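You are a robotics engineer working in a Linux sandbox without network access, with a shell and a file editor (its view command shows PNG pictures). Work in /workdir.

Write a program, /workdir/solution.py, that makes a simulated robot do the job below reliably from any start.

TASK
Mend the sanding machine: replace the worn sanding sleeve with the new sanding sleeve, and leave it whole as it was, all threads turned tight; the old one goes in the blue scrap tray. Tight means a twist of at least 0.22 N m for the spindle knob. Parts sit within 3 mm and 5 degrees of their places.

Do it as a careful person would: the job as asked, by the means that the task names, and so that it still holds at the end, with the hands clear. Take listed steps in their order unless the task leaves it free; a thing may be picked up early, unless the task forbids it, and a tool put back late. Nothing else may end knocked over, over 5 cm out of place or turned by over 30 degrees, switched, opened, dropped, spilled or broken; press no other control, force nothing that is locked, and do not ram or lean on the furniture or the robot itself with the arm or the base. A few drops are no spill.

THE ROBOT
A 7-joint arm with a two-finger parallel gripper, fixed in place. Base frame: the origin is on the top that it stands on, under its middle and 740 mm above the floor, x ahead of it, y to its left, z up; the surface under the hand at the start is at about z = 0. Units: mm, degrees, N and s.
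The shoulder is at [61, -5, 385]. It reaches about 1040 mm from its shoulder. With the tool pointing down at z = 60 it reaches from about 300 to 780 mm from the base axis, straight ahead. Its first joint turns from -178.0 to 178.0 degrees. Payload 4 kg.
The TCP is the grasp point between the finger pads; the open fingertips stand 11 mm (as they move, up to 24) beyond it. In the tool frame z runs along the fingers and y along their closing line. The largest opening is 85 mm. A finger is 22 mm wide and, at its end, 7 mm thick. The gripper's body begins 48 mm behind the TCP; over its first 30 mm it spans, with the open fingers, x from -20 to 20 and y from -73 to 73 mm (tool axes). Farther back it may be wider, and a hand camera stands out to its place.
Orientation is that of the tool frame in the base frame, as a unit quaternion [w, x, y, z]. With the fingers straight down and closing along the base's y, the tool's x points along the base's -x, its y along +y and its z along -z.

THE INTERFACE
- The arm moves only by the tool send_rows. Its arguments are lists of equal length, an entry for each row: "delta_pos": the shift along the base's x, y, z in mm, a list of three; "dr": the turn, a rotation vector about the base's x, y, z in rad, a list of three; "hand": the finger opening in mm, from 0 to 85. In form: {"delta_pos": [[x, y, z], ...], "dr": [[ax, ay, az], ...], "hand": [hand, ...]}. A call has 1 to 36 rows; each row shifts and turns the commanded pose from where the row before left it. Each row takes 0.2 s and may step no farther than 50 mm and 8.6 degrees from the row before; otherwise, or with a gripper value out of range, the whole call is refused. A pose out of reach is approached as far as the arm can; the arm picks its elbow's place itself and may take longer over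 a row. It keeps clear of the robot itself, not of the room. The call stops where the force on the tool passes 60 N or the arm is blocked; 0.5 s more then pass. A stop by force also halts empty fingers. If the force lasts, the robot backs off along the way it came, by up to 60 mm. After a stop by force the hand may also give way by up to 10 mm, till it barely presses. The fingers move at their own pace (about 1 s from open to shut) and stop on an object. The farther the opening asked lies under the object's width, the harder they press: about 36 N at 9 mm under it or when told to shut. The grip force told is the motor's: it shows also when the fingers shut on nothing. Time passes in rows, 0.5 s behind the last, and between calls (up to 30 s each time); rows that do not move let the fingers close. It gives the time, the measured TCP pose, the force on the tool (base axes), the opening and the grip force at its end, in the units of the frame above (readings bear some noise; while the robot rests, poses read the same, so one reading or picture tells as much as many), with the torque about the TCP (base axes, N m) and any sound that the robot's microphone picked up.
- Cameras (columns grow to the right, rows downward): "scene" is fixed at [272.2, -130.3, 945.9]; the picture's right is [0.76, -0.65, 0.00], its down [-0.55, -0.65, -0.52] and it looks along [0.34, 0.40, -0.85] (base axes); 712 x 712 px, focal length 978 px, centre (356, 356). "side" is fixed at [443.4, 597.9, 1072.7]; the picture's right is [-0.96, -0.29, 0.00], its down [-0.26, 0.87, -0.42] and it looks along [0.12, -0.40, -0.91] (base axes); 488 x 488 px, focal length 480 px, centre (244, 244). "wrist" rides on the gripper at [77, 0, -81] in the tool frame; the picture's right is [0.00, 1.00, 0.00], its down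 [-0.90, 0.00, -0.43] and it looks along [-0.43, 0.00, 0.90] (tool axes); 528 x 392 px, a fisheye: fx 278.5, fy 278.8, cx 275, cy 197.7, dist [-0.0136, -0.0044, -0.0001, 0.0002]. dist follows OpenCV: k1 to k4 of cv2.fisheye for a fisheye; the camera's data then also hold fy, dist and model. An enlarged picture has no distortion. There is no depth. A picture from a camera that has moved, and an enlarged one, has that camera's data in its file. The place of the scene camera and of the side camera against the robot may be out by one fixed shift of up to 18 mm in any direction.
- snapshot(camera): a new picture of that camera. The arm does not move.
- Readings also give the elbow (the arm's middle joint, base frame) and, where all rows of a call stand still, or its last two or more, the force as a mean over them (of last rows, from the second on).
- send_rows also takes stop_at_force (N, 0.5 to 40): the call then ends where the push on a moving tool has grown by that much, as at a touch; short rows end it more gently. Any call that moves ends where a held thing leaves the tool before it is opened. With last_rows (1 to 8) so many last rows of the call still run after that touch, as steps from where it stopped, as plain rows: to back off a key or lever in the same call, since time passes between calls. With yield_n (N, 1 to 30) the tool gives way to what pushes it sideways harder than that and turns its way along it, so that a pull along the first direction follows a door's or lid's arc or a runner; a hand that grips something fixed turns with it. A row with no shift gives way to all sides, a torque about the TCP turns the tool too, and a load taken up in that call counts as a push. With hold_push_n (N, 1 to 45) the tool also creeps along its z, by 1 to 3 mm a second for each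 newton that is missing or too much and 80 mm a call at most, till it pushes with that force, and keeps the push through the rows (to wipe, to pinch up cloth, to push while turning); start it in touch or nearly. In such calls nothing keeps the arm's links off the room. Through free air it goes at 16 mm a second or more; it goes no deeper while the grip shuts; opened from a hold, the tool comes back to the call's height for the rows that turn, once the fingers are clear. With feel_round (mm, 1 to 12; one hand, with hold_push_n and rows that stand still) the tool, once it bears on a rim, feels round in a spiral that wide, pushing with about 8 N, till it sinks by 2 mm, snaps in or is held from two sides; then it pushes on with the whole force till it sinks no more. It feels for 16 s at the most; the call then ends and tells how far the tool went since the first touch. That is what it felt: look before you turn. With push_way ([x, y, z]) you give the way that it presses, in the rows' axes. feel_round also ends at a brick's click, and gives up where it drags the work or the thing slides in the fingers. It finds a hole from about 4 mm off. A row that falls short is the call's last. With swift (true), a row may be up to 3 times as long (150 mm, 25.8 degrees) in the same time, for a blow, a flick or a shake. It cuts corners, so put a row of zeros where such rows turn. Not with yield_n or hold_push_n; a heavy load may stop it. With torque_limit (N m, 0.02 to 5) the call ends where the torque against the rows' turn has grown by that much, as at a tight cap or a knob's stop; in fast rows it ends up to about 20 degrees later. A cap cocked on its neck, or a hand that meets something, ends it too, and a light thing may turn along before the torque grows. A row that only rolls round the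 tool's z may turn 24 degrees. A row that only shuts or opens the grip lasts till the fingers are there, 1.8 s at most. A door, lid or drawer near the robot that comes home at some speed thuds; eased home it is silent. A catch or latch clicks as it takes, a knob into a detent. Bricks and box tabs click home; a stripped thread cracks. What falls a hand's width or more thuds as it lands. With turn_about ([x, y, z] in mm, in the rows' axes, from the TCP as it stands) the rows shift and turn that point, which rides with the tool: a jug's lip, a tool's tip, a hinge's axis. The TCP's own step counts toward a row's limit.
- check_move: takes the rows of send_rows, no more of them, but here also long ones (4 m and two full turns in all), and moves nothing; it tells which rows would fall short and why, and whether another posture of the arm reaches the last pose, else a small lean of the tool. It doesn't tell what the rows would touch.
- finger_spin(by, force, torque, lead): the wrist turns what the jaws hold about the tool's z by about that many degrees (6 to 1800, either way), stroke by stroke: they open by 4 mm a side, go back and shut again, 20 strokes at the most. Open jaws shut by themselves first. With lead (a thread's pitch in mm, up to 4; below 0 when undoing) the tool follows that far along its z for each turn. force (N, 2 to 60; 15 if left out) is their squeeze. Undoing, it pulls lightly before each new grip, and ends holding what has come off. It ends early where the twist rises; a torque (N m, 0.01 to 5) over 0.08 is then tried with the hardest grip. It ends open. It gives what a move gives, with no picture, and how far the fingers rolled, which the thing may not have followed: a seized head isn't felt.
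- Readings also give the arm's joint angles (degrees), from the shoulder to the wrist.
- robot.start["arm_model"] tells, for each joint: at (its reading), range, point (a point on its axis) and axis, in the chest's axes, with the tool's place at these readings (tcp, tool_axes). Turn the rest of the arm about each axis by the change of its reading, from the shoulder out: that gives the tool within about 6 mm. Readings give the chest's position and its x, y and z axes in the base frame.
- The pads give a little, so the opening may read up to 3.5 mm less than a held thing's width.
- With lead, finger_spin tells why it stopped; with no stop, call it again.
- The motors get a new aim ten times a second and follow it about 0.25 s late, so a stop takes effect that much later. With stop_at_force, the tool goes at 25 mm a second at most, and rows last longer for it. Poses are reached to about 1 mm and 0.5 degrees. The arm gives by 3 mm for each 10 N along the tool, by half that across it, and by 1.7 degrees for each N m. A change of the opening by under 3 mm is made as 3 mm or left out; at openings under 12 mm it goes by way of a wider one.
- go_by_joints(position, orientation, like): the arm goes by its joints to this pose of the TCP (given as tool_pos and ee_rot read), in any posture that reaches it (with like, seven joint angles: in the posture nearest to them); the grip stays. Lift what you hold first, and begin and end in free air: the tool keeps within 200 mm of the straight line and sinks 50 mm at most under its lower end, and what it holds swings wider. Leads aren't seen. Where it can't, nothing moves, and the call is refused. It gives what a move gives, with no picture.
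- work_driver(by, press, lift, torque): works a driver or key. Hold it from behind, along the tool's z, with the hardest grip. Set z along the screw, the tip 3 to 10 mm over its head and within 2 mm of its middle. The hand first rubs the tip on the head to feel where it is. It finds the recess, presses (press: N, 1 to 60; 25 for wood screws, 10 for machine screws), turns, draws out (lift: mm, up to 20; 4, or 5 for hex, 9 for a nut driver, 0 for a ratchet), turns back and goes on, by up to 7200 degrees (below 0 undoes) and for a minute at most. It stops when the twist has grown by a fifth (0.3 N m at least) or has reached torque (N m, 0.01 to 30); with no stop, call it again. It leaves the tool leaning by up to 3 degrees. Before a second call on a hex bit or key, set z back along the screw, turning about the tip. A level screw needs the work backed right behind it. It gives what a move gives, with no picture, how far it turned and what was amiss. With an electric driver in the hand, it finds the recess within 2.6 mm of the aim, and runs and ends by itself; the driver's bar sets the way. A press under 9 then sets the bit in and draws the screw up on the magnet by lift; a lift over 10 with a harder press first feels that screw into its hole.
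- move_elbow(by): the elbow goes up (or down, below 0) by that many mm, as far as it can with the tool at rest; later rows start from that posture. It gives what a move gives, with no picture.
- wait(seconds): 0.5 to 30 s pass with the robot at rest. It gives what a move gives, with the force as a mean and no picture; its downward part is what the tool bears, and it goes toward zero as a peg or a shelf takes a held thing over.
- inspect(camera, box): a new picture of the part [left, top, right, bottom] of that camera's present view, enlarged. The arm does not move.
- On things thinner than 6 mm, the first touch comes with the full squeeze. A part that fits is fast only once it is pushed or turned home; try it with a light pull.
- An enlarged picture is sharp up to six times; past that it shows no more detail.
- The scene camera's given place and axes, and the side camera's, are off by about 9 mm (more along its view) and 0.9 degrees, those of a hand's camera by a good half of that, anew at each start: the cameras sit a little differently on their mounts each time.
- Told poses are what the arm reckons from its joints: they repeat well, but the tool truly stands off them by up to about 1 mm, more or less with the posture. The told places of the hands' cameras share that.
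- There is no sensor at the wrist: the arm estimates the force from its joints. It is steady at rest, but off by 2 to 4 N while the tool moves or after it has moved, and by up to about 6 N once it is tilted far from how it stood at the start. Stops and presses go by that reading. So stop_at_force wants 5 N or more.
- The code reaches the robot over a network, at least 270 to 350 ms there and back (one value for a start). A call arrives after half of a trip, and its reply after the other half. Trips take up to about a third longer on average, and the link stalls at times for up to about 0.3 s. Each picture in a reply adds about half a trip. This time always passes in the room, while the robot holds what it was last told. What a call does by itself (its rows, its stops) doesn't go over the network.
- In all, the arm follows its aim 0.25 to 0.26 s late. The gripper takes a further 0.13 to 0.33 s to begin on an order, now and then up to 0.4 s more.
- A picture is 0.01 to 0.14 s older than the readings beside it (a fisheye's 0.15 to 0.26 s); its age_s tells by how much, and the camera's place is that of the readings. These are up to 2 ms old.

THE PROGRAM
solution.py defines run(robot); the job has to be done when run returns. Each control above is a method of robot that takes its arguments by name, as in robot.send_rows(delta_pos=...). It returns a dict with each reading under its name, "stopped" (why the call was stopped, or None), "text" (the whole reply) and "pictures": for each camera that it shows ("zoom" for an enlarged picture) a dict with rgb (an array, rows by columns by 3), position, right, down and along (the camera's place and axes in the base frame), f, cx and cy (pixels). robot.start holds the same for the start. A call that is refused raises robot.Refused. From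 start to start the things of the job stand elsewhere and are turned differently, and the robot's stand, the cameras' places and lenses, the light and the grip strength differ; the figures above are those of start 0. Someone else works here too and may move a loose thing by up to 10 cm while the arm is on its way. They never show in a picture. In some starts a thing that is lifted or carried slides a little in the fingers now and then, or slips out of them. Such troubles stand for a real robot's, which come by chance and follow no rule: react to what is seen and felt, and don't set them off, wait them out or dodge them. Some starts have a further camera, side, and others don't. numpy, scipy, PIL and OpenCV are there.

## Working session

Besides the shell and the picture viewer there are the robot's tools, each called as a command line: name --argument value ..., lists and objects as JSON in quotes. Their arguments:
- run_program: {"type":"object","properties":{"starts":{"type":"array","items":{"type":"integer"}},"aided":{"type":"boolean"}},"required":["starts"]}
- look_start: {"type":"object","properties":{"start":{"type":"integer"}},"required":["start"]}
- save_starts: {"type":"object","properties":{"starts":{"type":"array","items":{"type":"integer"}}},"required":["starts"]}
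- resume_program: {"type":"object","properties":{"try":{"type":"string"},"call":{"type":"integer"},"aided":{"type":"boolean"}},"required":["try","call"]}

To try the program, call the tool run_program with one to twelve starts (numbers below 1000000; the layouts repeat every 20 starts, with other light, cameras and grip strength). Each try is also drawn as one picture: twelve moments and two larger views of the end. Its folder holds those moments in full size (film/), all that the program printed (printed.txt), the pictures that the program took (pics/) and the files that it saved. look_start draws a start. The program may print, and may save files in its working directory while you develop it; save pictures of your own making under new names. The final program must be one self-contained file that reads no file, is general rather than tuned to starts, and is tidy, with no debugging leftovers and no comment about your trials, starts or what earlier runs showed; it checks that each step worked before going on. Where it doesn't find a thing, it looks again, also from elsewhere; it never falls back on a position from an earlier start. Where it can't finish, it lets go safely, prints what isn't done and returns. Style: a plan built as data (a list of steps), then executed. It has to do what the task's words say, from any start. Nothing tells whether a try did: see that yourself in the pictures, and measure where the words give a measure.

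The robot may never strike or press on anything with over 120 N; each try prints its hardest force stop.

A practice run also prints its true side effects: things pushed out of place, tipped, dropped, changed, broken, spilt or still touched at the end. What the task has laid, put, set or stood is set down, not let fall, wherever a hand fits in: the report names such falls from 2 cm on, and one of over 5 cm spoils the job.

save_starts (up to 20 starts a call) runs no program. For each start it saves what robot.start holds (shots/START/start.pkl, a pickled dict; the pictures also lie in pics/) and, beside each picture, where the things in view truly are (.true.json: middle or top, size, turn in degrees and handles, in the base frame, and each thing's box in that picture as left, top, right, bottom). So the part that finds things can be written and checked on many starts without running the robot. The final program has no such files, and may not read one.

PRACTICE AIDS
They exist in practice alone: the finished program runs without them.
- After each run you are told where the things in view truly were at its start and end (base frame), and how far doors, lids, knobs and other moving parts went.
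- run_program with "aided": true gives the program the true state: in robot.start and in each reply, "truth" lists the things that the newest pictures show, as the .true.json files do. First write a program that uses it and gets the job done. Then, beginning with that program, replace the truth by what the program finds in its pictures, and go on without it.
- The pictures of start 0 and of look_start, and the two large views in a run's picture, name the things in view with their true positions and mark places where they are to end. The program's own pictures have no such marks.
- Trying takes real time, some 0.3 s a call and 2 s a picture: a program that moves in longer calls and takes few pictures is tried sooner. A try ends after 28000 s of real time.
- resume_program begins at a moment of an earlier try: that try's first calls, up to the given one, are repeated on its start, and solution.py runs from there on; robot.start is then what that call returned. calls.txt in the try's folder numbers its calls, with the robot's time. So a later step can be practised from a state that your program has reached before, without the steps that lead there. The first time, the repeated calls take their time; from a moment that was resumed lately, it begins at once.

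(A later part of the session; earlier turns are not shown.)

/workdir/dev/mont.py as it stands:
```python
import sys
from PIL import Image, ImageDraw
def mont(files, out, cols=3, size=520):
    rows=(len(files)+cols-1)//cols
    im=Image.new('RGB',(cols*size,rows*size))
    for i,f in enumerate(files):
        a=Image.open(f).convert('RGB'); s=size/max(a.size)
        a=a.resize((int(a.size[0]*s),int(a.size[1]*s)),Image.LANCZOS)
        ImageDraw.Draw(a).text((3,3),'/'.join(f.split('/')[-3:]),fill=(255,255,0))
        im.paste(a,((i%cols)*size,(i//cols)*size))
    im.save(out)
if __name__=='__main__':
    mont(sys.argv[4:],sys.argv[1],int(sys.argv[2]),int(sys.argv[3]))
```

run_program --starts '[20,21,22,23,24,25,26,27,28,29,30,35]' --aided true

```text
start 20: the program ran to its end; ended at 38 s after 22 calls; force stops 0; side effects: none; picture: runs/007_start20/film.png
truly, at the start (base frame, mm): new sanding sleeve middle [332.0, 182.0, 38.0], turned 134.0 degrees; clamping washer middle [594.0, 127.0, 170.0], turned -135.0 degrees; spindle knob middle [594.0, 127.0, 187.0], turned -135.0 degrees; worn sanding sleeve middle [594.0, 127.0, 124.0], turned -135.0 degrees; bobbin scrap top [778.0, 324.0, 4.0], turned -150.0 degrees; walnut cross rail middle [364.0, -60.0, 9.0], turned -45.0 degrees
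truly, at the end (base frame, mm): new sanding sleeve middle [332.0, 182.0, 38.0], turned 134.0 degrees; clamping washer middle [594.0, 127.0, 170.0], turned -135.0 degrees; spindle knob middle [594.0, 127.0, 187.0], turned -135.0 degrees; worn sanding sleeve middle [594.0, 127.0, 124.0], turned -135.0 degrees; bobbin scrap top [778.0, 324.0, 4.0], turned -150.0 degrees; walnut cross rail middle [364.0, -60.0, 9.0], turned -45.0 degrees; long maple rail middle [325.0, -120.0, 9.0], turned -45.0 degrees; long maple rail middle [269.0, -177.0, 9.0], turned -45.0 degrees
gbj t 8.6 [443.0, 184.9, 399.7] y-157.2 F [0.1, 0.1, -0.1] Mz -0.07 o 85.1 g 0.1 q1,7 7.8 -6.9
[7.8, 1.7, -19.7, 111.8, 4.0, 42.0, -6.9]
top t 10.8 [564.6, 120.3, 320.1] y-167.7 F [-2.0, -1.5, -1.1] Mz 0.01 o 85.1 g 0.1 q1,7 4.3 -10.0
cal t 12.8 [593.9, 126.9, 290.6] y-168.0 F [0.2, -1.1, -0.5] Mz 0.11 o 85.1 g 0.0 q1,7 6.9 -6.9
cal t 17.2 [593.7, 126.2, 290.4] y-47.8 F [0.5, 1.1, -0.3] Mz -0.03 o 85.1 g 0.0 q1,7 -7.9 98.7
cal t 18.8 [593.6, 127.2, 235.2] y-47.9 F [0.1, 0.2, -0.9] Mz 0.11 o 85.1 g 0.1 q1,7 -7.3 96.5
cal t 23.2 [593.9, 127.3, 235.5] y-168.1 F [-0.2, -0.1, 0.2] Mz 0.03 o 85.1 g 0.1 q1,7 8.7 -6.4
cal t 27.7 [593.4, 126.9, 235.1] y71.8 F [1.4, -1.4, 0.7] Mz -0.08 o 85.1 g 0.0 q1,7 25.2 -109.1
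 settle t 29.1 [594.6, 126.4, 235.2] y72.0 F [1.1, -1.0, 0.6] Mz -0.07 o 85.1 g 0.1 q1,7 25.1 -109.0
 settle t 30.1 [593.3, 127.7, 234.9] y72.0 F [0.6, -0.2, 0.8] Mz -0.02 o 85.1 g 0.1 q1,7 25.3 -109.1
 settle t 31.0 [594.7, 126.5, 235.2] y71.9 F [-0.1, 0.1, 0.3] Mz 0.01 o 85.1 g 0.1 q1,7 25.1 -109.0
new t 35.4 [332.0, 181.0, 240.6] y168.2 F [0.0, -0.5, 0.7] Mz -0.04 o 85.1 g 0.1 q1,7 30.8 -47.2
new t 37.4 [331.6, 181.2, 125.1] y168.0 F [0.4, -0.7, -1.0] Mz 0.17 o 85.1 g 0.0 q1,7 32.4 -48.6
[32.4, 33.7, -1.5, 129.0, 3.0, 17.3, -48.6]

start 21: the program ran to its end; ended at 39 s after 22 calls; force stops 0; side effects: none; picture: runs/007_start21/film.png
truly, at the start (base frame, mm): new sanding sleeve middle [338.0, 188.0, 38.0], turned -87.0 degrees; clamping washer middle [330.0, 360.0, 170.0], turned -90.0 degrees; spindle knob middle [330.0, 360.0, 187.0], turned -90.0 degrees; worn sanding sleeve middle [330.0, 360.0, 124.0], turned -90.0 degrees; bobbin scrap top [297.0, 626.0, 4.0], turned -85.0 degrees
truly, at the end (base frame, mm): new sanding sleeve middle [338.0, 188.0, 38.0], turned -87.0 degrees; clamping washer middle [330.0, 360.0, 170.0], turned -90.0 degrees; spindle knob middle [330.0, 360.0, 187.0], turned -90.0 degrees; worn sanding sleeve middle [330.0, 360.0, 124.0], turned -90.0 degrees; bobbin scrap top [297.0, 626.0, 4.0], turned -85.0 degrees; walnut cross rail middle [300.0, 65.0, 9.0], turned 0.0 degrees; long maple rail middle [315.0, -5.0, 9.0], turned 0.0 degrees; long maple rail middle [315.0, -85.0, 9.0], turned 0.0 degrees; sanding machine leaflet middle [539.0, 582.0, 133.0], turned -80.0 degrees
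gbj t 5.9 [205.9, 433.8, 399.6] y-115.0 F [-1.8, 0.1, -0.9] Mz -0.15 o 85.3 g 0.1 q1,7 79.9 -11.7
[79.9, 5.3, 6.4, 107.9, 5.0, 42.4, -11.7]
top t 8.3 [309.6, 337.3, 320.0] y-132.3 F [-0.8, 0.8, 0.0] Mz 0.0 o 85.3 g 0.0 q1,7 67.8 -9.9
cal t 10.5 [329.7, 359.4, 290.7] y-132.7 F [-0.9, 0.6, 1.4] Mz -0.07 o 85.3 g 0.1 q1,7 57.9 -2.5
cal t 15.0 [330.0, 359.3, 290.7] y-12.6 F [-0.1, 1.8, -0.3] Mz -0.15 o 85.3 g 0.0 q1,7 37.1 103.6
cal t 16.9 [329.6, 359.9, 235.2] y-12.5 F [0.5, 0.7, 1.2] Mz -0.04 o 85.3 g 0.0 q1,7 38.2 101.3
cal t 21.4 [330.2, 359.8, 235.5] y-132.5 F [0.8, -0.2, -0.4] Mz 0.01 o 85.3 g 0.0 q1,7 60.5 1.1
cal t 26.1 [329.7, 359.6, 236.0] y107.6 F [0.3, 0.2, -1.7] Mz -0.08 o 85.3 g 0.1 q1,7 81.3 -99.4
 settle t 27.8 [329.7, 359.9, 234.4] y107.5 F [-0.1, 0.7, -1.0] Mz -0.08 o 85.3 g 0.1 q1,7 81.2 -99.4
 settle t 28.8 [330.8, 359.9, 235.5] y107.5 F [0.1, 1.4, -0.9] Mz -0.08 o 85.3 g 0.0 q1,7 81.1 -99.4
 settle t 29.9 [329.7, 359.7, 234.2] y107.5 F [0.3, 1.5, -0.9] Mz -0.07 o 85.3 g 0.1 q1,7 81.2 -99.4
new t 36.0 [338.3, 187.8, 241.5] y-87.1 F [0.1, 0.9, -0.5] Mz -0.04 o 85.3 g 0.0 q1,7 37.5 61.1
new t 38.2 [337.9, 187.8, 126.6] y-87.2 F [0.6, -0.5, 0.4] Mz -0.16 o 85.3 g 0.2 q1,7 36.6 64.0
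[36.6, 33.9, 3.5, 127.4, -5.3, 18.9, 64.0]

start 22: the program ran to its end; ended at 39 s after 22 calls; force stops 0; side effects: none; picture: runs/007_start22/film.png
truly, at the start (base frame, mm): rubber drum middle [92.0, -559.0, 125.0], turned 135.0 degrees; new sanding sleeve middle [18.0, -318.0, 38.0], turned 153.0 degrees; clamping washer middle [92.0, -559.0, 170.0], turned 135.0 degrees; spindle knob middle [92.0, -559.0, 187.0], turned 135.0 degrees; worn sanding sleeve middle [92.0, -559.0, 124.0], turned 135.0 degrees; bobbin scrap top [279.0, -713.0, 4.0], turned 141.0 degrees
truly, at the end (base frame, mm): new sanding sleeve middle [18.0, -318.0, 38.0], turned 153.0 degrees; clamping washer middle [92.0, -559.0, 170.0], turned 135.0 degrees; spindle knob middle [92.0, -559.0, 187.0], turned 135.0 degrees; worn sanding sleeve middle [92.0, -559.0, 124.0], turned 135.0 degrees; bobbin scrap top [279.0, -713.0, 4.0], turned 141.0 degrees; walnut cross rail middle [-95.0, -329.0, 9.0], turned -135.0 degrees; long maple rail middle [-155.0, -290.0, 9.0], turned -135.0 degrees; long maple rail middle [-212.0, -233.0, 9.0], turned -135.0 degrees
gbj t 8.2 [175.1, -447.7, 399.8] y111.4 F [1.2, 1.1, 0.0] Mz -0.18 o 85.1 g 0.1 q1,7 -68.0 15.9
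[-68.0, 5.7, 11.8, 107.4, -8.5, 42.7, 15.9]
top t 10.9 [88.0, -528.7, 320.8] y99.5 F [0.5, -1.7, 0.6] Mz -0.08 o 85.1 g 0.0 q1,7 -80.0 22.7
cal t 13.7 [91.5, -558.3, 290.5] y99.5 F [1.4, 0.3, 1.5] Mz 0.05 o 85.1 g 0.0 q1,7 -78.1 14.3
cal t 18.1 [91.0, -558.5, 290.3] y-140.7 F [0.6, 0.2, -0.1] Mz -0.01 o 85.1 g 0.0 q1,7 -93.6 120.4
cal t 19.7 [91.9, -558.1, 235.2] y-140.8 F [0.4, 0.4, 0.6] Mz 0.17 o 85.1 g 0.0 q1,7 -93.3 119.5
cal t 24.2 [92.1, -557.9, 235.4] y99.2 F [0.0, -0.3, 0.2] Mz 0.14 o 85.1 g 0.0 q1,7 -76.5 16.6
cal t 28.4 [91.6, -558.1, 235.4] y-20.7 F [1.5, -0.1, 0.4] Mz 0.08 o 85.1 g 0.0 q1,7 -62.2 -87.8
 settle t 29.8 [91.9, -559.3, 235.5] y-20.6 F [0.9, 0.5, 0.8] Mz 0.09 o 85.1 g 0.0 q1,7 -62.3 -87.7
 settle t 30.8 [92.1, -559.2, 234.2] y-20.6 F [0.4, 0.3, 1.1] Mz 0.14 o 85.1 g 0.1 q1,7 -62.3 -87.7
 settle t 31.8 [92.1, -559.2, 235.2] y-20.6 F [0.4, 0.4, 0.8] Mz 0.05 o 85.1 g 0.1 q1,7 -62.3 -87.7
new t 36.5 [16.7, -316.7, 240.1] y93.4 F [0.8, 0.9, 0.5] Mz 0.13 o 85.1 g 0.0 q1,7 -79.4 18.4
new t 38.3 [16.9, -316.8, 124.2] y93.1 F [0.2, 1.1, 1.4] Mz 0.25 o 85.1 g 0.0 q1,7 -82.1 21.6
[-82.1, 43.3, 19.1, 111.5, -12.2, 47.6, 21.6]

start 23: the program ran to its end; ended at 39 s after 22 calls; force stops 0; side effects: none; picture: runs/007_start23/film.png
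truly, at the start (base frame, mm): new sanding sleeve middle [342.0, 372.0, 38.0], turned -155.0 degrees; clamping washer middle [330.0, 560.0, 170.0], turned -90.0 degrees; spindle knob middle [330.0, 560.0, 187.0], turned -90.0 degrees; worn sanding sleeve middle [330.0, 560.0, 124.0], turned -90.0 degrees; bobbin scrap top [185.0, 749.0, 4.0], turned -87.0 degrees; long maple rail middle [315.0, 195.0, 9.0], turned 0.0 degrees; long maple rail middle [315.0, 115.0, 9.0], turned 0.0 degrees; walnut cross rail middle [300.0, 265.0, 9.0], turned 0.0 degrees; cabinet door leaflet middle [574.0, -100.0, 133.0], turned -90.0 degrees
truly, at the end (base frame, mm): new sanding sleeve middle [342.0, 372.0, 38.0], turned -155.0 degrees; clamping washer middle [330.0, 560.0, 170.0], turned -90.0 degrees; spindle knob middle [330.0, 560.0, 187.0], turned -90.0 degrees; worn sanding sleeve middle [330.0, 560.0, 124.0], turned -90.0 degrees; bobbin scrap top [185.0, 749.0, 4.0], turned -87.0 degrees; walnut cross rail middle [300.0, 265.0, 9.0], turned 0.0 degrees; long maple rail middle [315.0, 195.0, 9.0], turned 0.0 degrees; long maple rail middle [315.0, 115.0, 9.0], turned 0.0 degrees; sanding machine leaflet middle [544.0, 702.0, 133.0], turned -88.0 degrees; blue scrap tray middle [185.0, 749.0, 18.0], turned -87.0 degrees
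gbj t 8.6 [115.0, 465.8, 400.0] y-103.5 F [-0.4, 0.8, 2.0] Mz -0.01 o 85.1 g 0.0 q1,7 82.4 -13.4
[82.4, 7.0, -3.7, 105.8, 6.6, 42.9, -13.4]
top t 11.0 [315.5, 534.5, 319.4] y-120.3 F [-0.3, 2.3, 2.0] Mz -0.25 o 85.1 g 0.1 q1,7 69.0 -5.3
cal t 13.2 [330.2, 560.1, 289.8] y-120.7 F [1.7, 0.0, -0.5] Mz -0.15 o 85.1 g 0.1 q1,7 65.6 -3.2
cal t 17.4 [330.6, 560.0, 290.0] y-0.5 F [0.1, -0.3, 0.1] Mz -0.12 o 85.1 g 0.1 q1,7 55.4 106.5
cal t 19.1 [330.0, 560.3, 235.6] y-0.5 F [-0.8, 0.8, 0.3] Mz -0.08 o 85.1 g 0.1 q1,7 55.1 105.2
cal t 23.3 [329.7, 560.6, 235.1] y-120.5 F [-0.3, 1.1, 0.5] Mz -0.1 o 85.1 g 0.0 q1,7 66.7 -1.6
cal t 27.7 [329.9, 560.6, 235.7] y119.5 F [0.0, 1.6, -0.5] Mz -0.11 o 85.1 g 0.1 q1,7 77.9 -109.4
 settle t 29.1 [329.7, 559.7, 234.6] y119.6 F [0.8, -0.4, 0.7] Mz -0.24 o 85.1 g 0.0 q1,7 78.0 -109.2
 settle t 30.1 [330.4, 560.7, 234.9] y119.6 F [-0.8, 0.0, 1.7] Mz -0.18 o 85.1 g 0.2 q1,7 77.9 -109.3
 settle t 31.1 [329.6, 559.5, 234.5] y119.6 F [-0.9, -1.2, -0.1] Mz -0.17 o 85.1 g 0.0 q1,7 78.0 -109.2
new t 36.8 [342.3, 373.4, 241.2] y-86.1 F [-1.0, 1.2, -1.4] Mz -0.12 o 85.1 g 0.2 q1,7 49.1 37.7
new t 38.6 [342.1, 373.4, 126.0] y-86.2 F [0.4, -0.1, 1.0] Mz -0.25 o 85.1 g 0.0 q1,7 50.7 37.2
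[50.7, 43.2, -3.3, 101.7, 4.2, 35.3, 37.2]

start 24: the program ran to its end; ended at 36 s after 22 calls; force stops 0; side effects: none; picture: runs/007_start24/film.png
truly, at the start (base frame, mm): new sanding sleeve middle [278.0, -377.0, 38.0], turned -96.0 degrees; clamping washer middle [233.0, -629.0, 170.0], turned 135.0 degrees; spindle knob middle [233.0, -629.0, 187.0], turned 135.0 degrees; worn sanding sleeve middle [233.0, -629.0, 124.0], turned 135.0 degrees; bobbin scrap top [430.0, -742.0, 4.0], turned 129.0 degrees
truly, at the end (base frame, mm): new sanding sleeve middle [278.0, -377.0, 38.0], turned -96.0 degrees; clamping washer middle [233.0, -629.0, 170.0], turned 135.0 degrees; spindle knob middle [233.0, -629.0, 187.0], turned 135.0 degrees; worn sanding sleeve middle [233.0, -629.0, 124.0], turned 135.0 degrees; bobbin scrap top [430.0, -742.0, 4.0], turned 129.0 degrees; walnut cross rail middle [46.0, -400.0, 9.0], turned -135.0 degrees; long maple rail middle [-14.0, -361.0, 9.0], turned -135.0 degrees; long maple rail middle [-71.0, -304.0, 9.0], turned -135.0 degrees; blue scrap tray middle [430.0, -742.0, 18.0], turned 129.0 degrees
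gbj t 5.7 [240.2, -415.5, 400.1] y120.0 F [0.9, -2.7, -0.1] Mz 0.04 o 85.1 g 0.0 q1,7 -65.5 13.8
[-65.5, 4.5, 4.3, 108.7, -6.7, 42.2, 13.8]
top t 8.7 [224.3, -600.0, 320.7] y110.5 F [-0.1, -1.9, -0.7] Mz -0.07 o 85.1 g 0.1 q1,7 -70.5 15.4
cal t 11.5 [233.5, -629.0, 289.3] y110.5 F [0.5, 0.2, -1.7] Mz 0.0 o 85.1 g 0.0 q1,7 -71.6 8.5
cal t 16.1 [233.1, -629.0, 290.1] y-129.7 F [0.3, -1.3, -0.2] Mz -0.03 o 85.1 g 0.0 q1,7 -78.6 120.6
cal t 17.7 [233.1, -628.7, 234.9] y-129.8 F [-1.5, -1.1, 1.0] Mz -0.04 o 85.1 g 0.0 q1,7 -79.1 119.9
cal t 22.1 [233.5, -628.7, 234.8] y110.3 F [0.5, -1.0, 0.9] Mz -0.12 o 85.1 g 0.1 q1,7 -70.2 9.8
cal t 26.5 [233.3, -628.7, 234.6] y-9.6 F [0.1, -1.2, 1.3] Mz 0.05 o 85.1 g 0.2 q1,7 -62.2 -100.7
 settle t 28.0 [233.4, -628.8, 234.7] y-9.4 F [0.0, -0.8, 0.9] Mz 0.06 o 85.1 g 0.0 q1,7 -62.3 -100.6
 settle t 28.9 [232.3, -628.7, 235.8] y-9.4 F [-0.5, -1.0, -0.4] Mz 0.05 o 85.1 g 0.1 q1,7 -62.3 -100.5
 settle t 29.9 [233.3, -629.8, 234.8] y-9.4 F [0.2, -2.8, -0.2] Mz 0.04 o 85.1 g 0.0 q1,7 -62.4 -100.6
new t 34.1 [279.1, -376.5, 240.0] y80.0 F [-0.2, -1.4, 1.5] Mz 0.16 o 85.1 g 0.1 q1,7 -48.6 -30.5
new t 35.9 [279.0, -375.9, 124.2] y79.7 F [1.3, -2.4, -1.2] Mz 0.18 o 85.1 g 0.1 q1,7 -51.6 -26.0
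[-51.6, 40.9, 12.3, 109.0, -15.5, 31.7, -26.0]

start 25: the program ran to its end; ended at 39 s after 22 calls; force stops 0; side effects: none; picture: runs/007_start25/film.png
truly, at the start (base frame, mm): new sanding sleeve middle [389.0, 19.0, 38.0], turned 103.0 degrees; clamping washer middle [594.0, 127.0, 170.0], turned -135.0 degrees; spindle knob middle [594.0, 127.0, 187.0], turned -135.0 degrees; worn sanding sleeve middle [594.0, 127.0, 124.0], turned -135.0 degrees; bobbin scrap top [684.0, 332.0, 4.0], turned -116.0 degrees
truly, at the end (base frame, mm): new sanding sleeve middle [389.0, 19.0, 38.0], turned 103.0 degrees; clamping washer middle [594.0, 127.0, 170.0], turned -135.0 degrees; spindle knob middle [594.0, 127.0, 187.0], turned -135.0 degrees; worn sanding sleeve middle [594.0, 127.0, 124.0], turned -135.0 degrees; bobbin scrap top [684.0, 332.0, 4.0], turned -116.0 degrees; walnut cross rail middle [364.0, -60.0, 9.0], turned -45.0 degrees; long maple rail middle [325.0, -120.0, 9.0], turned -45.0 degrees; long maple rail middle [269.0, -177.0, 9.0], turned -45.0 degrees; blue scrap tray middle [684.0, 332.0, 18.0], turned -116.0 degrees
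gbj t 8.2 [431.2, 209.8, 399.7] y-153.9 F [1.2, -0.6, 2.6] Mz -0.03 o 85.2 g 0.1 q1,7 15.6 -7.3
[15.6, 1.5, -15.5, 112.0, 3.9, 41.6, -7.3]
top t 10.4 [565.8, 119.9, 319.6] y-167.7 F [1.7, 0.5, 0.6] Mz -0.1 o 85.2 g 0.0 q1,7 8.0 -7.4
cal t 12.4 [594.8, 127.1, 290.2] y-167.7 F [1.1, -0.9, 1.6] Mz -0.03 o 85.2 g 0.0 q1,7 9.4 -4.5
cal t 16.9 [594.6, 126.8, 289.8] y-47.6 F [1.3, 0.4, 1.1] Mz -0.01 o 85.2 g 0.1 q1,7 -5.4 101.4
cal t 18.5 [594.2, 127.5, 235.2] y-47.9 F [0.8, -1.6, 1.5] Mz -0.02 o 85.2 g 0.1 q1,7 -4.9 99.2
cal t 22.9 [594.6, 127.1, 235.3] y-168.2 F [1.3, 0.2, 0.4] Mz -0.05 o 85.2 g 0.1 q1,7 11.0 -3.4
cal t 27.4 [594.8, 126.8, 235.0] y72.0 F [0.4, 0.4, -0.5] Mz -0.13 o 85.2 g 0.2 q1,7 28.0 -105.8
 settle t 28.8 [593.6, 126.6, 235.0] y72.2 F [1.6, -0.6, 0.5] Mz -0.19 o 85.2 g 0.0 q1,7 28.0 -105.7
 settle t 29.8 [593.7, 126.6, 235.0] y72.2 F [1.6, -0.7, 0.5] Mz -0.19 o 85.2 g 0.1 q1,7 28.0 -105.7
 settle t 30.8 [594.8, 127.8, 234.9] y72.2 F [1.4, -0.1, 0.8] Mz -0.16 o 85.2 g 0.0 q1,7 28.1 -105.8
new t 36.1 [388.9, 18.9, 240.1] y-152.2 F [0.5, -0.3, -0.8] Mz -0.14 o 85.2 g 0.1 q1,7 -1.6 22.1
new t 38.0 [388.6, 18.9, 124.1] y-152.3 F [0.5, -0.3, 1.3] Mz 0.06 o 85.2 g 0.0 q1,7 0.7 19.3
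[0.7, 34.1, -3.0, 128.6, 5.4, 17.4, 19.3]

start 26: the program ran to its end; ended at 41 s after 22 calls; force stops 0; side effects: none; picture: runs/007_start26/film.png
truly, at the start (base frame, mm): new sanding sleeve middle [581.0, 10.0, 38.0], turned 0.0 degrees; clamping washer middle [665.0, 198.0, 170.0], turned -135.0 degrees; spindle knob middle [665.0, 198.0, 187.0], turned -135.0 degrees; worn sanding sleeve middle [665.0, 198.0, 124.0], turned -135.0 degrees; bobbin scrap top [732.0, 448.0, 4.0], turned -147.0 degrees
truly, at the end (base frame, mm): new sanding sleeve middle [581.0, 10.0, 38.0], turned 0.0 degrees; clamping washer middle [665.0, 198.0, 170.0], turned -135.0 degrees; spindle knob middle [665.0, 198.0, 187.0], turned -135.0 degrees; worn sanding sleeve middle [665.0, 198.0, 124.0], turned -135.0 degrees; bobbin scrap top [732.0, 448.0, 4.0], turned -147.0 degrees; walnut cross rail middle [435.0, 11.0, 9.0], turned -45.0 degrees; long maple rail middle [396.0, -49.0, 9.0], turned -45.0 degrees; long maple rail middle [339.0, -106.0, 9.0], turned -45.0 degrees; sanding machine leaflet middle [960.0, 213.0, 133.0], turned -123.0 degrees
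gbj t 7.7 [408.9, 250.2, 399.4] y-148.4 F [-1.2, -0.7, 0.2] Mz -0.22 o 85.3 g 0.3 q1,7 40.2 -7.8
[40.2, 1.5, 3.0, 112.0, 3.7, 41.8, -7.8]
top t 10.9 [635.9, 190.6, 321.2] y-163.4 F [-0.9, -0.5, 0.1] Mz -0.17 o 85.3 g 0.1 q1,7 24.1 3.0
cal t 13.8 [665.8, 198.9, 290.2] y-163.7 F [-1.0, -1.3, 0.8] Mz 0.0 o 85.3 g 0.1 q1,7 21.1 1.5
cal t 18.2 [665.5, 198.6, 290.1] y-43.3 F [-0.8, -1.6, 0.1] Mz -0.05 o 85.3 g 0.1 q1,7 12.7 112.7
cal t 19.9 [665.8, 198.4, 236.0] y-43.5 F [0.4, -0.2, -0.9] Mz -0.02 o 85.3 g 0.1 q1,7 12.3 111.7
cal t 24.5 [665.6, 198.9, 235.3] y-163.6 F [-0.3, -1.7, -1.1] Mz -0.11 o 85.3 g 0.1 q1,7 21.9 2.7
cal t 28.9 [665.2, 198.5, 235.4] y76.5 F [-0.2, -0.3, -0.6] Mz -0.03 o 85.3 g 0.1 q1,7 31.7 -106.2
 settle t 30.4 [665.1, 198.6, 235.2] y76.6 F [-0.2, -0.7, -0.7] Mz -0.03 o 85.3 g 0.0 q1,7 31.7 -106.1
 settle t 31.4 [665.3, 197.2, 235.5] y76.6 F [-0.6, -1.5, -0.6] Mz -0.06 o 85.3 g 0.1 q1,7 31.6 -106.0
 settle t 32.4 [665.0, 198.6, 234.3] y76.6 F [-1.1, -1.4, 0.7] Mz -0.02 o 85.3 g 0.0 q1,7 31.7 -106.1
new t 38.6 [581.3, 10.4, 240.6] y-113.7 F [-0.8, -1.7, -1.7] Mz -0.08 o 85.3 g 0.0 q1,7 -1.1 63.3
new t 40.5 [581.0, 10.8, 125.0] y-113.9 F [-1.2, -1.9, -1.6] Mz 0.04 o 85.3 g 0.0 q1,7 -0.8 62.1
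[-0.8, 47.8, -3.2, 90.2, 3.6, 42.2, 62.1]

start 27: the program ran to its end; ended at 38 s after 22 calls; force stops 0; side effects: none; picture: runs/007_start27/film.png
truly, at the start (base frame, mm): new sanding sleeve middle [306.0, 141.0, 38.0], turned 150.0 degrees; clamping washer middle [488.0, 92.0, 170.0], turned -135.0 degrees; spindle knob middle [488.0, 92.0, 187.0], turned -135.0 degrees; worn sanding sleeve middle [488.0, 92.0, 124.0], turned -135.0 degrees; bobbin scrap top [632.0, 283.0, 4.0], turned -130.0 degrees
truly, at the end (base frame, mm): new sanding sleeve middle [306.0, 141.0, 38.0], turned 150.0 degrees; clamping washer middle [488.0, 92.0, 170.0], turned -135.0 degrees; spindle knob middle [488.0, 92.0, 187.0], turned -135.0 degrees; worn sanding sleeve middle [488.0, 92.0, 124.0], turned -135.0 degrees; bobbin scrap top [632.0, 283.0, 4.0], turned -130.0 degrees; walnut cross rail middle [258.0, -95.0, 9.0], turned -45.0 degrees; long maple rail middle [219.0, -156.0, 9.0], turned -45.0 degrees; blue scrap tray middle [632.0, 283.0, 18.0], turned -130.0 degrees; long maple rail middle [163.0, -212.0, 9.0], turned -45.0 degrees
gbj t 7.7 [437.9, 196.2, 400.2] y-155.8 F [0.6, 1.8, 0.2] Mz -0.17 o 85.3 g 0.1 q1,7 28.7 -5.6
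[28.7, 0.9, 0.2, 112.5, 2.4, 41.7, -5.6]
top t 9.7 [459.0, 86.4, 319.1] y-169.4 F [1.0, 1.0, 0.4] Mz -0.15 o 85.3 g 0.2 q1,7 19.0 -1.0
cal t 11.7 [488.4, 92.3, 290.1] y-169.1 F [-0.6, 1.2, -1.3] Mz -0.07 o 85.3 g 0.1 q1,7 13.7 -0.1
cal t 16.2 [488.6, 92.0, 290.1] y-49.4 F [0.2, 0.6, -0.9] Mz 0.04 o 85.3 g 0.1 q1,7 -6.8 105.3
cal t 17.8 [488.0, 92.0, 234.3] y-49.1 F [0.0, 0.7, -0.3] Mz -0.03 o 85.3 g 0.1 q1,7 -5.3 102.9
cal t 22.2 [488.5, 92.0, 235.0] y-169.3 F [-0.1, -0.1, -0.3] Mz -0.17 o 85.3 g 0.1 q1,7 16.8 3.2
cal t 26.6 [488.5, 92.5, 235.0] y70.5 F [0.7, 0.8, -1.6] Mz -0.06 o 85.3 g 0.2 q1,7 38.1 -98.0
 settle t 28.1 [487.6, 92.0, 235.1] y70.6 F [0.2, 0.0, -1.5] Mz -0.06 o 85.3 g 0.0 q1,7 38.1 -97.8
 settle t 29.1 [487.6, 91.9, 235.0] y70.6 F [0.3, 0.1, -1.7] Mz -0.06 o 85.3 g 0.0 q1,7 38.1 -97.8
 settle t 30.0 [488.6, 92.1, 235.0] y70.7 F [-0.1, 0.2, -1.0] Mz -0.08 o 85.3 g 0.1 q1,7 38.9 -96.9
new t 35.7 [306.6, 141.2, 239.2] y164.7 F [1.1, 0.8, -1.7] Mz -0.03 o 85.3 g 0.0 q1,7 44.1 -38.4
new t 37.5 [306.5, 140.7, 124.1] y164.7 F [0.9, 1.4, -1.4] Mz 0.08 o 85.3 g 0.1 q1,7 34.9 -28.0
[34.9, 31.9, 6.9, 136.9, -16.7, 12.0, -28.0]

start 28: the program ran to its end; ended at 42 s after 22 calls; force stops 0; side effects: none; picture: runs/007_start28/film.png
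truly, at the start (base frame, mm): new sanding sleeve middle [103.0, -237.0, 38.0], turned -179.0 degrees; clamping washer middle [57.0, -523.0, 170.0], turned 135.0 degrees; spindle knob middle [57.0, -523.0, 187.0], turned 135.0 degrees; worn sanding sleeve middle [57.0, -523.0, 124.0], turned 135.0 degrees; bobbin scrap top [275.0, -615.0, 4.0], turned 114.0 degrees
truly, at the end (base frame, mm): new sanding sleeve middle [164.0, -315.0, 38.0], turned -178.0 degrees; clamping washer middle [57.0, -523.0, 170.0], turned 135.0 degrees; spindle knob middle [57.0, -523.0, 187.0], turned 135.0 degrees; worn sanding sleeve middle [57.0, -523.0, 124.0], turned 135.0 degrees; bobbin scrap top [275.0, -615.0, 4.0], turned 114.0 degrees; walnut cross rail middle [-131.0, -294.0, 9.0], turned -135.0 degrees; long maple rail middle [-191.0, -255.0, 9.0], turned -135.0 degrees; long maple rail middle [-247.0, -198.0, 9.0], turned -135.0 degrees; blue scrap tray middle [275.0, -615.0, 18.0], turned 114.0 degrees
gbj t 7.8 [195.6, -437.9, 400.8] y114.3 F [-1.3, 1.3, 0.7] Mz 0.04 o 85.3 g 0.1 q1,7 -71.5 14.4
[-71.5, 5.3, 4.6, 107.5, -6.9, 42.9, 14.4]
top t 10.7 [54.3, -493.6, 319.7] y96.2 F [0.3, -0.8, 0.0] Mz 0.11 o 85.3 g 0.0 q1,7 -80.1 25.1
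cal t 13.6 [57.0, -524.0, 288.4] y96.1 F [0.2, 0.9, 1.0] Mz -0.01 o 85.3 g 0.1 q1,7 -78.8 16.5
cal t 18.8 [57.4, -523.8, 289.7] y-143.9 F [-0.3, -1.4, -0.2] Mz 0.21 o 85.3 g 0.1 q1,7 -96.2 121.9
cal t 20.6 [57.5, -523.4, 234.7] y-143.9 F [0.4, 0.8, 1.5] Mz 0.19 o 85.3 g 0.0 q1,7 -95.9 121.3
cal t 25.0 [57.6, -523.4, 234.5] y96.2 F [0.2, 1.2, 0.9] Mz 0.06 o 85.3 g 0.0 q1,7 -77.2 19.7
cal t 29.6 [57.0, -523.4, 235.2] y-23.7 F [-0.2, 1.0, 1.3] Mz 0.22 o 85.3 g 0.0 q1,7 -61.5 -83.0
 settle t 31.1 [57.0, -523.4, 235.1] y-23.5 F [0.1, 0.7, 1.3] Mz 0.24 o 85.3 g 0.1 q1,7 -61.6 -82.9
 settle t 32.2 [56.9, -522.9, 234.6] y-23.5 F [-0.8, 1.8, 1.6] Mz 0.13 o 85.3 g 0.2 q1,7 -61.6 -82.8
 settle t 33.2 [56.9, -522.8, 234.6] y-23.5 F [-0.8, 1.9, 1.6] Mz 0.11 o 85.3 g 0.1 q1,7 -61.5 -82.8
new t 39.4 [102.0, -236.5, 238.7] y113.5 F [0.1, 0.7, -0.2] Mz 0.05 o 85.3 g 0.0 q1,7 -59.7 16.3
new t 41.4 [101.5, -236.4, 123.5] y113.3 F [-0.9, 1.0, 0.2] Mz 0.16 o 85.3 g 0.1 q1,7 -64.0 21.5
[-64.0, 38.5, 16.5, 126.8, -10.2, 36.2, 21.5]

start 29: the program ran to its end; ended at 36 s after 22 calls; force stops 0; side effects: none; picture: runs/007_start29/film.png
truly, at the start (base frame, mm): new sanding sleeve middle [495.0, 232.0, 38.0], turned 52.0 degrees; clamping washer middle [629.0, 163.0, 170.0], turned -135.0 degrees; spindle knob middle [629.0, 163.0, 187.0], turned -135.0 degrees; worn sanding sleeve middle [629.0, 163.0, 124.0], turned -135.0 degrees; bobbin scrap top [811.0, 347.0, 4.0], turned -135.0 degrees
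truly, at the end (base frame, mm): new sanding sleeve middle [495.0, 232.0, 38.0], turned 52.0 degrees; clamping washer middle [629.0, 163.0, 170.0], turned -135.0 degrees; spindle knob middle [629.0, 163.0, 187.0], turned -135.0 degrees; worn sanding sleeve middle [629.0, 163.0, 124.0], turned -135.0 degrees; walnut cross rail middle [400.0, -25.0, 9.0], turned -45.0 degrees; blue scrap tray middle [811.0, 347.0, 18.0], turned -135.0 degrees; long maple rail middle [361.0, -85.0, 9.0], turned -45.0 degrees; sanding machine leaflet middle [920.0, 145.0, 133.0], turned -128.0 degrees; long maple rail middle [304.0, -141.0, 9.0], turned -45.0 degrees
gbj t 7.0 [441.3, 188.3, 400.0] y-156.6 F [1.2, 0.3, 0.4] Mz -0.15 o 85.3 g 0.0 q1,7 30.7 -5.3
[30.7, 0.8, 3.4, 112.6, 2.4, 41.8, -5.3]
top t 9.3 [600.0, 155.9, 319.6] y-165.3 F [1.2, -1.6, 1.3] Mz -0.06 o 85.3 g 0.0 q1,7 20.8 1.8
cal t 11.4 [629.3, 163.4, 290.3] y-165.5 F [0.9, 0.4, -1.1] Mz -0.06 o 85.3 g 0.0 q1,7 19.0 1.4
cal t 15.8 [628.9, 163.5, 290.1] y-45.3 F [0.7, 1.1, -0.9] Mz -0.12 o 85.3 g 0.0 q1,7 5.7 108.5
cal t 17.4 [629.0, 163.3, 235.0] y-45.6 F [0.6, 0.3, 0.0] Mz -0.11 o 85.3 g 0.1 q1,7 6.2 107.9
cal t 21.9 [629.0, 163.5, 235.3] y-165.5 F [0.2, 0.5, 0.6] Mz -0.07 o 85.3 g 0.1 q1,7 19.8 2.6
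cal t 26.5 [629.0, 163.9, 235.3] y74.3 F [-0.1, 0.9, 0.5] Mz -0.15 o 85.3 g 0.1 q1,7 33.3 -102.9
 settle t 27.9 [629.3, 162.6, 235.2] y74.4 F [0.0, 0.7, 0.6] Mz -0.12 o 85.3 g 0.2 q1,7 33.1 -102.7
 settle t 28.9 [628.4, 162.6, 233.9] y74.4 F [0.0, 0.6, 0.3] Mz -0.16 o 85.3 g 0.0 q1,7 33.2 -102.6
 settle t 29.9 [629.4, 163.0, 235.7] y74.4 F [-0.4, -0.2, 0.8] Mz -0.09 o 85.3 g 0.1 q1,7 33.2 -102.8
new t 33.9 [494.7, 232.8, 239.6] y152.8 F [1.2, 0.2, -0.1] Mz -0.17 o 85.3 g 0.0 q1,7 40.0 -44.2
new t 35.7 [495.5, 232.5, 125.2] y152.8 F [1.5, 0.2, 0.1] Mz -0.23 o 85.3 g 0.2 q1,7 37.6 -41.0
[37.6, 45.7, 15.1, 96.8, -16.8, 39.9, -41.0]

start 30: the program ran to its end; ended at 37 s after 22 calls; force stops 0; side effects: none; picture: runs/007_start30/film.png
truly, at the start (base frame, mm): new sanding sleeve middle [243.0, -151.0, 38.0], turned 33.0 degrees; clamping washer middle [410.0, -280.0, 170.0], turned -180.0 degrees; spindle knob middle [410.0, -280.0, 187.0], turned -180.0 degrees; worn sanding sleeve middle [410.0, -280.0, 124.0], turned 180.0 degrees; bobbin scrap top [636.0, -234.0, 4.0], turned 176.0 degrees; walnut cross rail middle [115.0, -250.0, 9.0], turned -90.0 degrees
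truly, at the end (base frame, mm): new sanding sleeve middle [243.0, -151.0, 38.0], turned 33.0 degrees; clamping washer middle [410.0, -280.0, 170.0], turned -180.0 degrees; spindle knob middle [410.0, -280.0, 187.0], turned -180.0 degrees; worn sanding sleeve middle [410.0, -280.0, 124.0], turned 180.0 degrees; bobbin scrap top [636.0, -234.0, 4.0], turned 176.0 degrees; walnut cross rail middle [115.0, -250.0, 9.0], turned -90.0 degrees; long maple rail middle [45.0, -265.0, 9.0], turned -90.0 degrees; long maple rail middle [-35.0, -265.0, 9.0], turned -90.0 degrees; blue scrap tray middle [636.0, -234.0, 18.0], turned 176.0 degrees
gbj t 6.8 [450.6, -165.5, 399.8] y159.7 F [-1.4, -0.3, 0.0] Mz -0.01 o 85.3 g 0.1 q1,7 -37.5 5.6
[-37.5, 1.2, -13.2, 112.2, -2.4, 41.9, 5.6]
top t 9.0 [384.6, -263.4, 319.8] y145.8 F [-1.5, 0.0, -0.4] Mz 0.08 o 85.3 g 0.0 q1,7 -46.5 12.1
cal t 11.0 [409.8, -280.4, 290.3] y145.6 F [-3.4, 0.5, 1.5] Mz 0.17 o 85.3 g 0.1 q1,7 -40.4 3.4
cal t 15.4 [410.3, -280.0, 289.9] y-94.4 F [-0.9, 0.6, 0.3] Mz 0.07 o 85.3 g 0.0 q1,7 -60.4 108.4
cal t 17.1 [410.4, -279.9, 234.9] y-94.4 F [-1.2, 0.3, 0.4] Mz 0.14 o 85.3 g 0.1 q1,7 -58.6 105.7
cal t 21.5 [410.1, -280.2, 235.1] y145.8 F [0.5, 1.9, -0.1] Mz -0.03 o 85.3 g 0.0 q1,7 -37.0 6.6
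cal t 25.9 [409.8, -279.7, 234.6] y25.7 F [-0.7, 1.0, 0.6] Mz 0.12 o 85.3 g 0.1 q1,7 -15.7 -94.4
 settle t 27.3 [409.7, -280.1, 235.8] y25.9 F [-0.8, 0.1, 1.3] Mz 0.03 o 85.3 g 0.1 q1,7 -15.7 -94.3
 settle t 28.3 [410.9, -280.1, 234.6] y25.9 F [-1.8, 0.3, 1.4] Mz 0.08 o 85.3 g 0.0 q1,7 -15.7 -94.3
 settle t 29.3 [409.7, -280.1, 234.5] y25.9 F [-2.5, 0.4, 1.3] Mz 0.09 o 85.3 g 0.0 q1,7 -15.8 -94.2
new t 34.2 [243.5, -150.5, 239.3] y148.4 F [1.0, 1.4, 0.7] Mz 0.12 o 85.3 g 0.0 q1,7 -31.8 7.2
new t 36.0 [243.4, -150.4, 124.2] y148.3 F [-0.7, -0.4, 2.3] Mz -0.09 o 85.3 g 0.0 q1,7 -33.9 7.2
[-33.9, 37.9, 4.5, 126.4, -1.1, 36.1, 7.2]

start 35: the program ran to its end; ended at 39 s after 22 calls; force stops 0; side effects: none; picture: runs/007_start35/film.png
truly, at the start (base frame, mm): new sanding sleeve middle [355.0, 379.0, 38.0], turned -28.0 degrees; clamping washer middle [330.0, 560.0, 170.0], turned -90.0 degrees; spindle knob middle [330.0, 560.0, 187.0], turned -90.0 degrees; worn sanding sleeve middle [330.0, 560.0, 124.0], turned -90.0 degrees; bobbin scrap top [215.0, 787.0, 4.0], turned -127.0 degrees
truly, at the end (base frame, mm): new sanding sleeve middle [355.0, 379.0, 38.0], turned -28.0 degrees; clamping washer middle [330.0, 560.0, 170.0], turned -90.0 degrees; spindle knob middle [330.0, 560.0, 187.0], turned -90.0 degrees; worn sanding sleeve middle [330.0, 560.0, 124.0], turned -90.0 degrees; bobbin scrap top [215.0, 787.0, 4.0], turned -127.0 degrees; walnut cross rail middle [300.0, 265.0, 9.0], turned 0.0 degrees; long maple rail middle [315.0, 195.0, 9.0], turned 0.0 degrees; long maple rail middle [315.0, 115.0, 9.0], turned 0.0 degrees; sanding machine leaflet middle [545.0, 783.0, 133.0], turned -87.0 degrees; blue scrap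 tray middle [215.0, 787.0, 18.0], turned -127.0 degrees
gbj t 6.1 [126.8, 463.0, 400.1] y-105.5 F [-0.1, -0.2, 1.4] Mz -0.14 o 85.2 g 0.1 q1,7 85.5 -13.1
[85.5, 6.6, 1.3, 106.1, 5.8, 42.8, -13.1]
top t 9.2 [313.5, 534.0, 320.6] y-120.6 F [1.1, 1.5, 1.2] Mz -0.03 o 85.2 g 0.1 q1,7 69.8 -5.8
cal t 12.2 [329.5, 559.9, 290.0] y-120.5 F [0.3, 0.1, 2.6] Mz -0.17 o 85.2 g 0.1 q1,7 65.8 -3.0
cal t 16.6 [329.7, 560.2, 289.8] y-0.5 F [1.8, 1.0, 2.0] Mz -0.06 o 85.2 g 0.0 q1,7 55.2 105.9
cal t 18.3 [329.0, 560.2, 235.2] y-0.6 F [-0.2, 1.1, 1.7] Mz -0.02 o 85.2 g 0.0 q1,7 55.4 105.2
cal t 22.7 [329.2, 560.1, 234.8] y-120.4 F [1.1, 0.6, 0.9] Mz 0.09 o 85.2 g 0.0 q1,7 66.2 -2.4
cal t 27.3 [329.0, 560.5, 235.0] y119.3 F [1.0, 1.3, 1.6] Mz 0.09 o 85.2 g 0.1 q1,7 78.1 -109.4
 settle t 28.9 [330.6, 559.4, 234.7] y119.5 F [0.5, 1.1, 1.6] Mz 0.08 o 85.2 g 0.0 q1,7 78.0 -109.2
 settle t 29.9 [329.6, 560.2, 235.1] y119.5 F [1.1, 0.6, 1.4] Mz -0.02 o 85.2 g 0.1 q1,7 78.1 -109.3
 settle t 31.0 [330.6, 559.6, 234.8] y119.5 F [1.1, 0.8, 1.3] Mz -0.01 o 85.2 g 0.1 q1,7 78.0 -109.2
new t 36.9 [354.8, 380.0, 239.8] y-82.1 F [-0.4, 1.7, 0.4] Mz -0.08 o 85.2 g 0.1 q1,7 47.7 41.6
new t 38.8 [353.9, 380.1, 123.9] y-82.5 F [-0.3, -1.0, 1.7] Mz 0.04 o 85.2 g 0.1 q1,7 49.3 40.6
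[49.3, 44.5, -4.6, 99.2, 5.6, 36.5, 40.6]
```

```bash
cd /workdir
python3 dev/mont.py /tmp/a.png 4 480 $(for s in 20 23 27 28; do ls runs/007_start$s/pics/*.png | grep -v 000_ | sed -n '1p;2p;6p;9p'; done)
```

```text
(no output)
```

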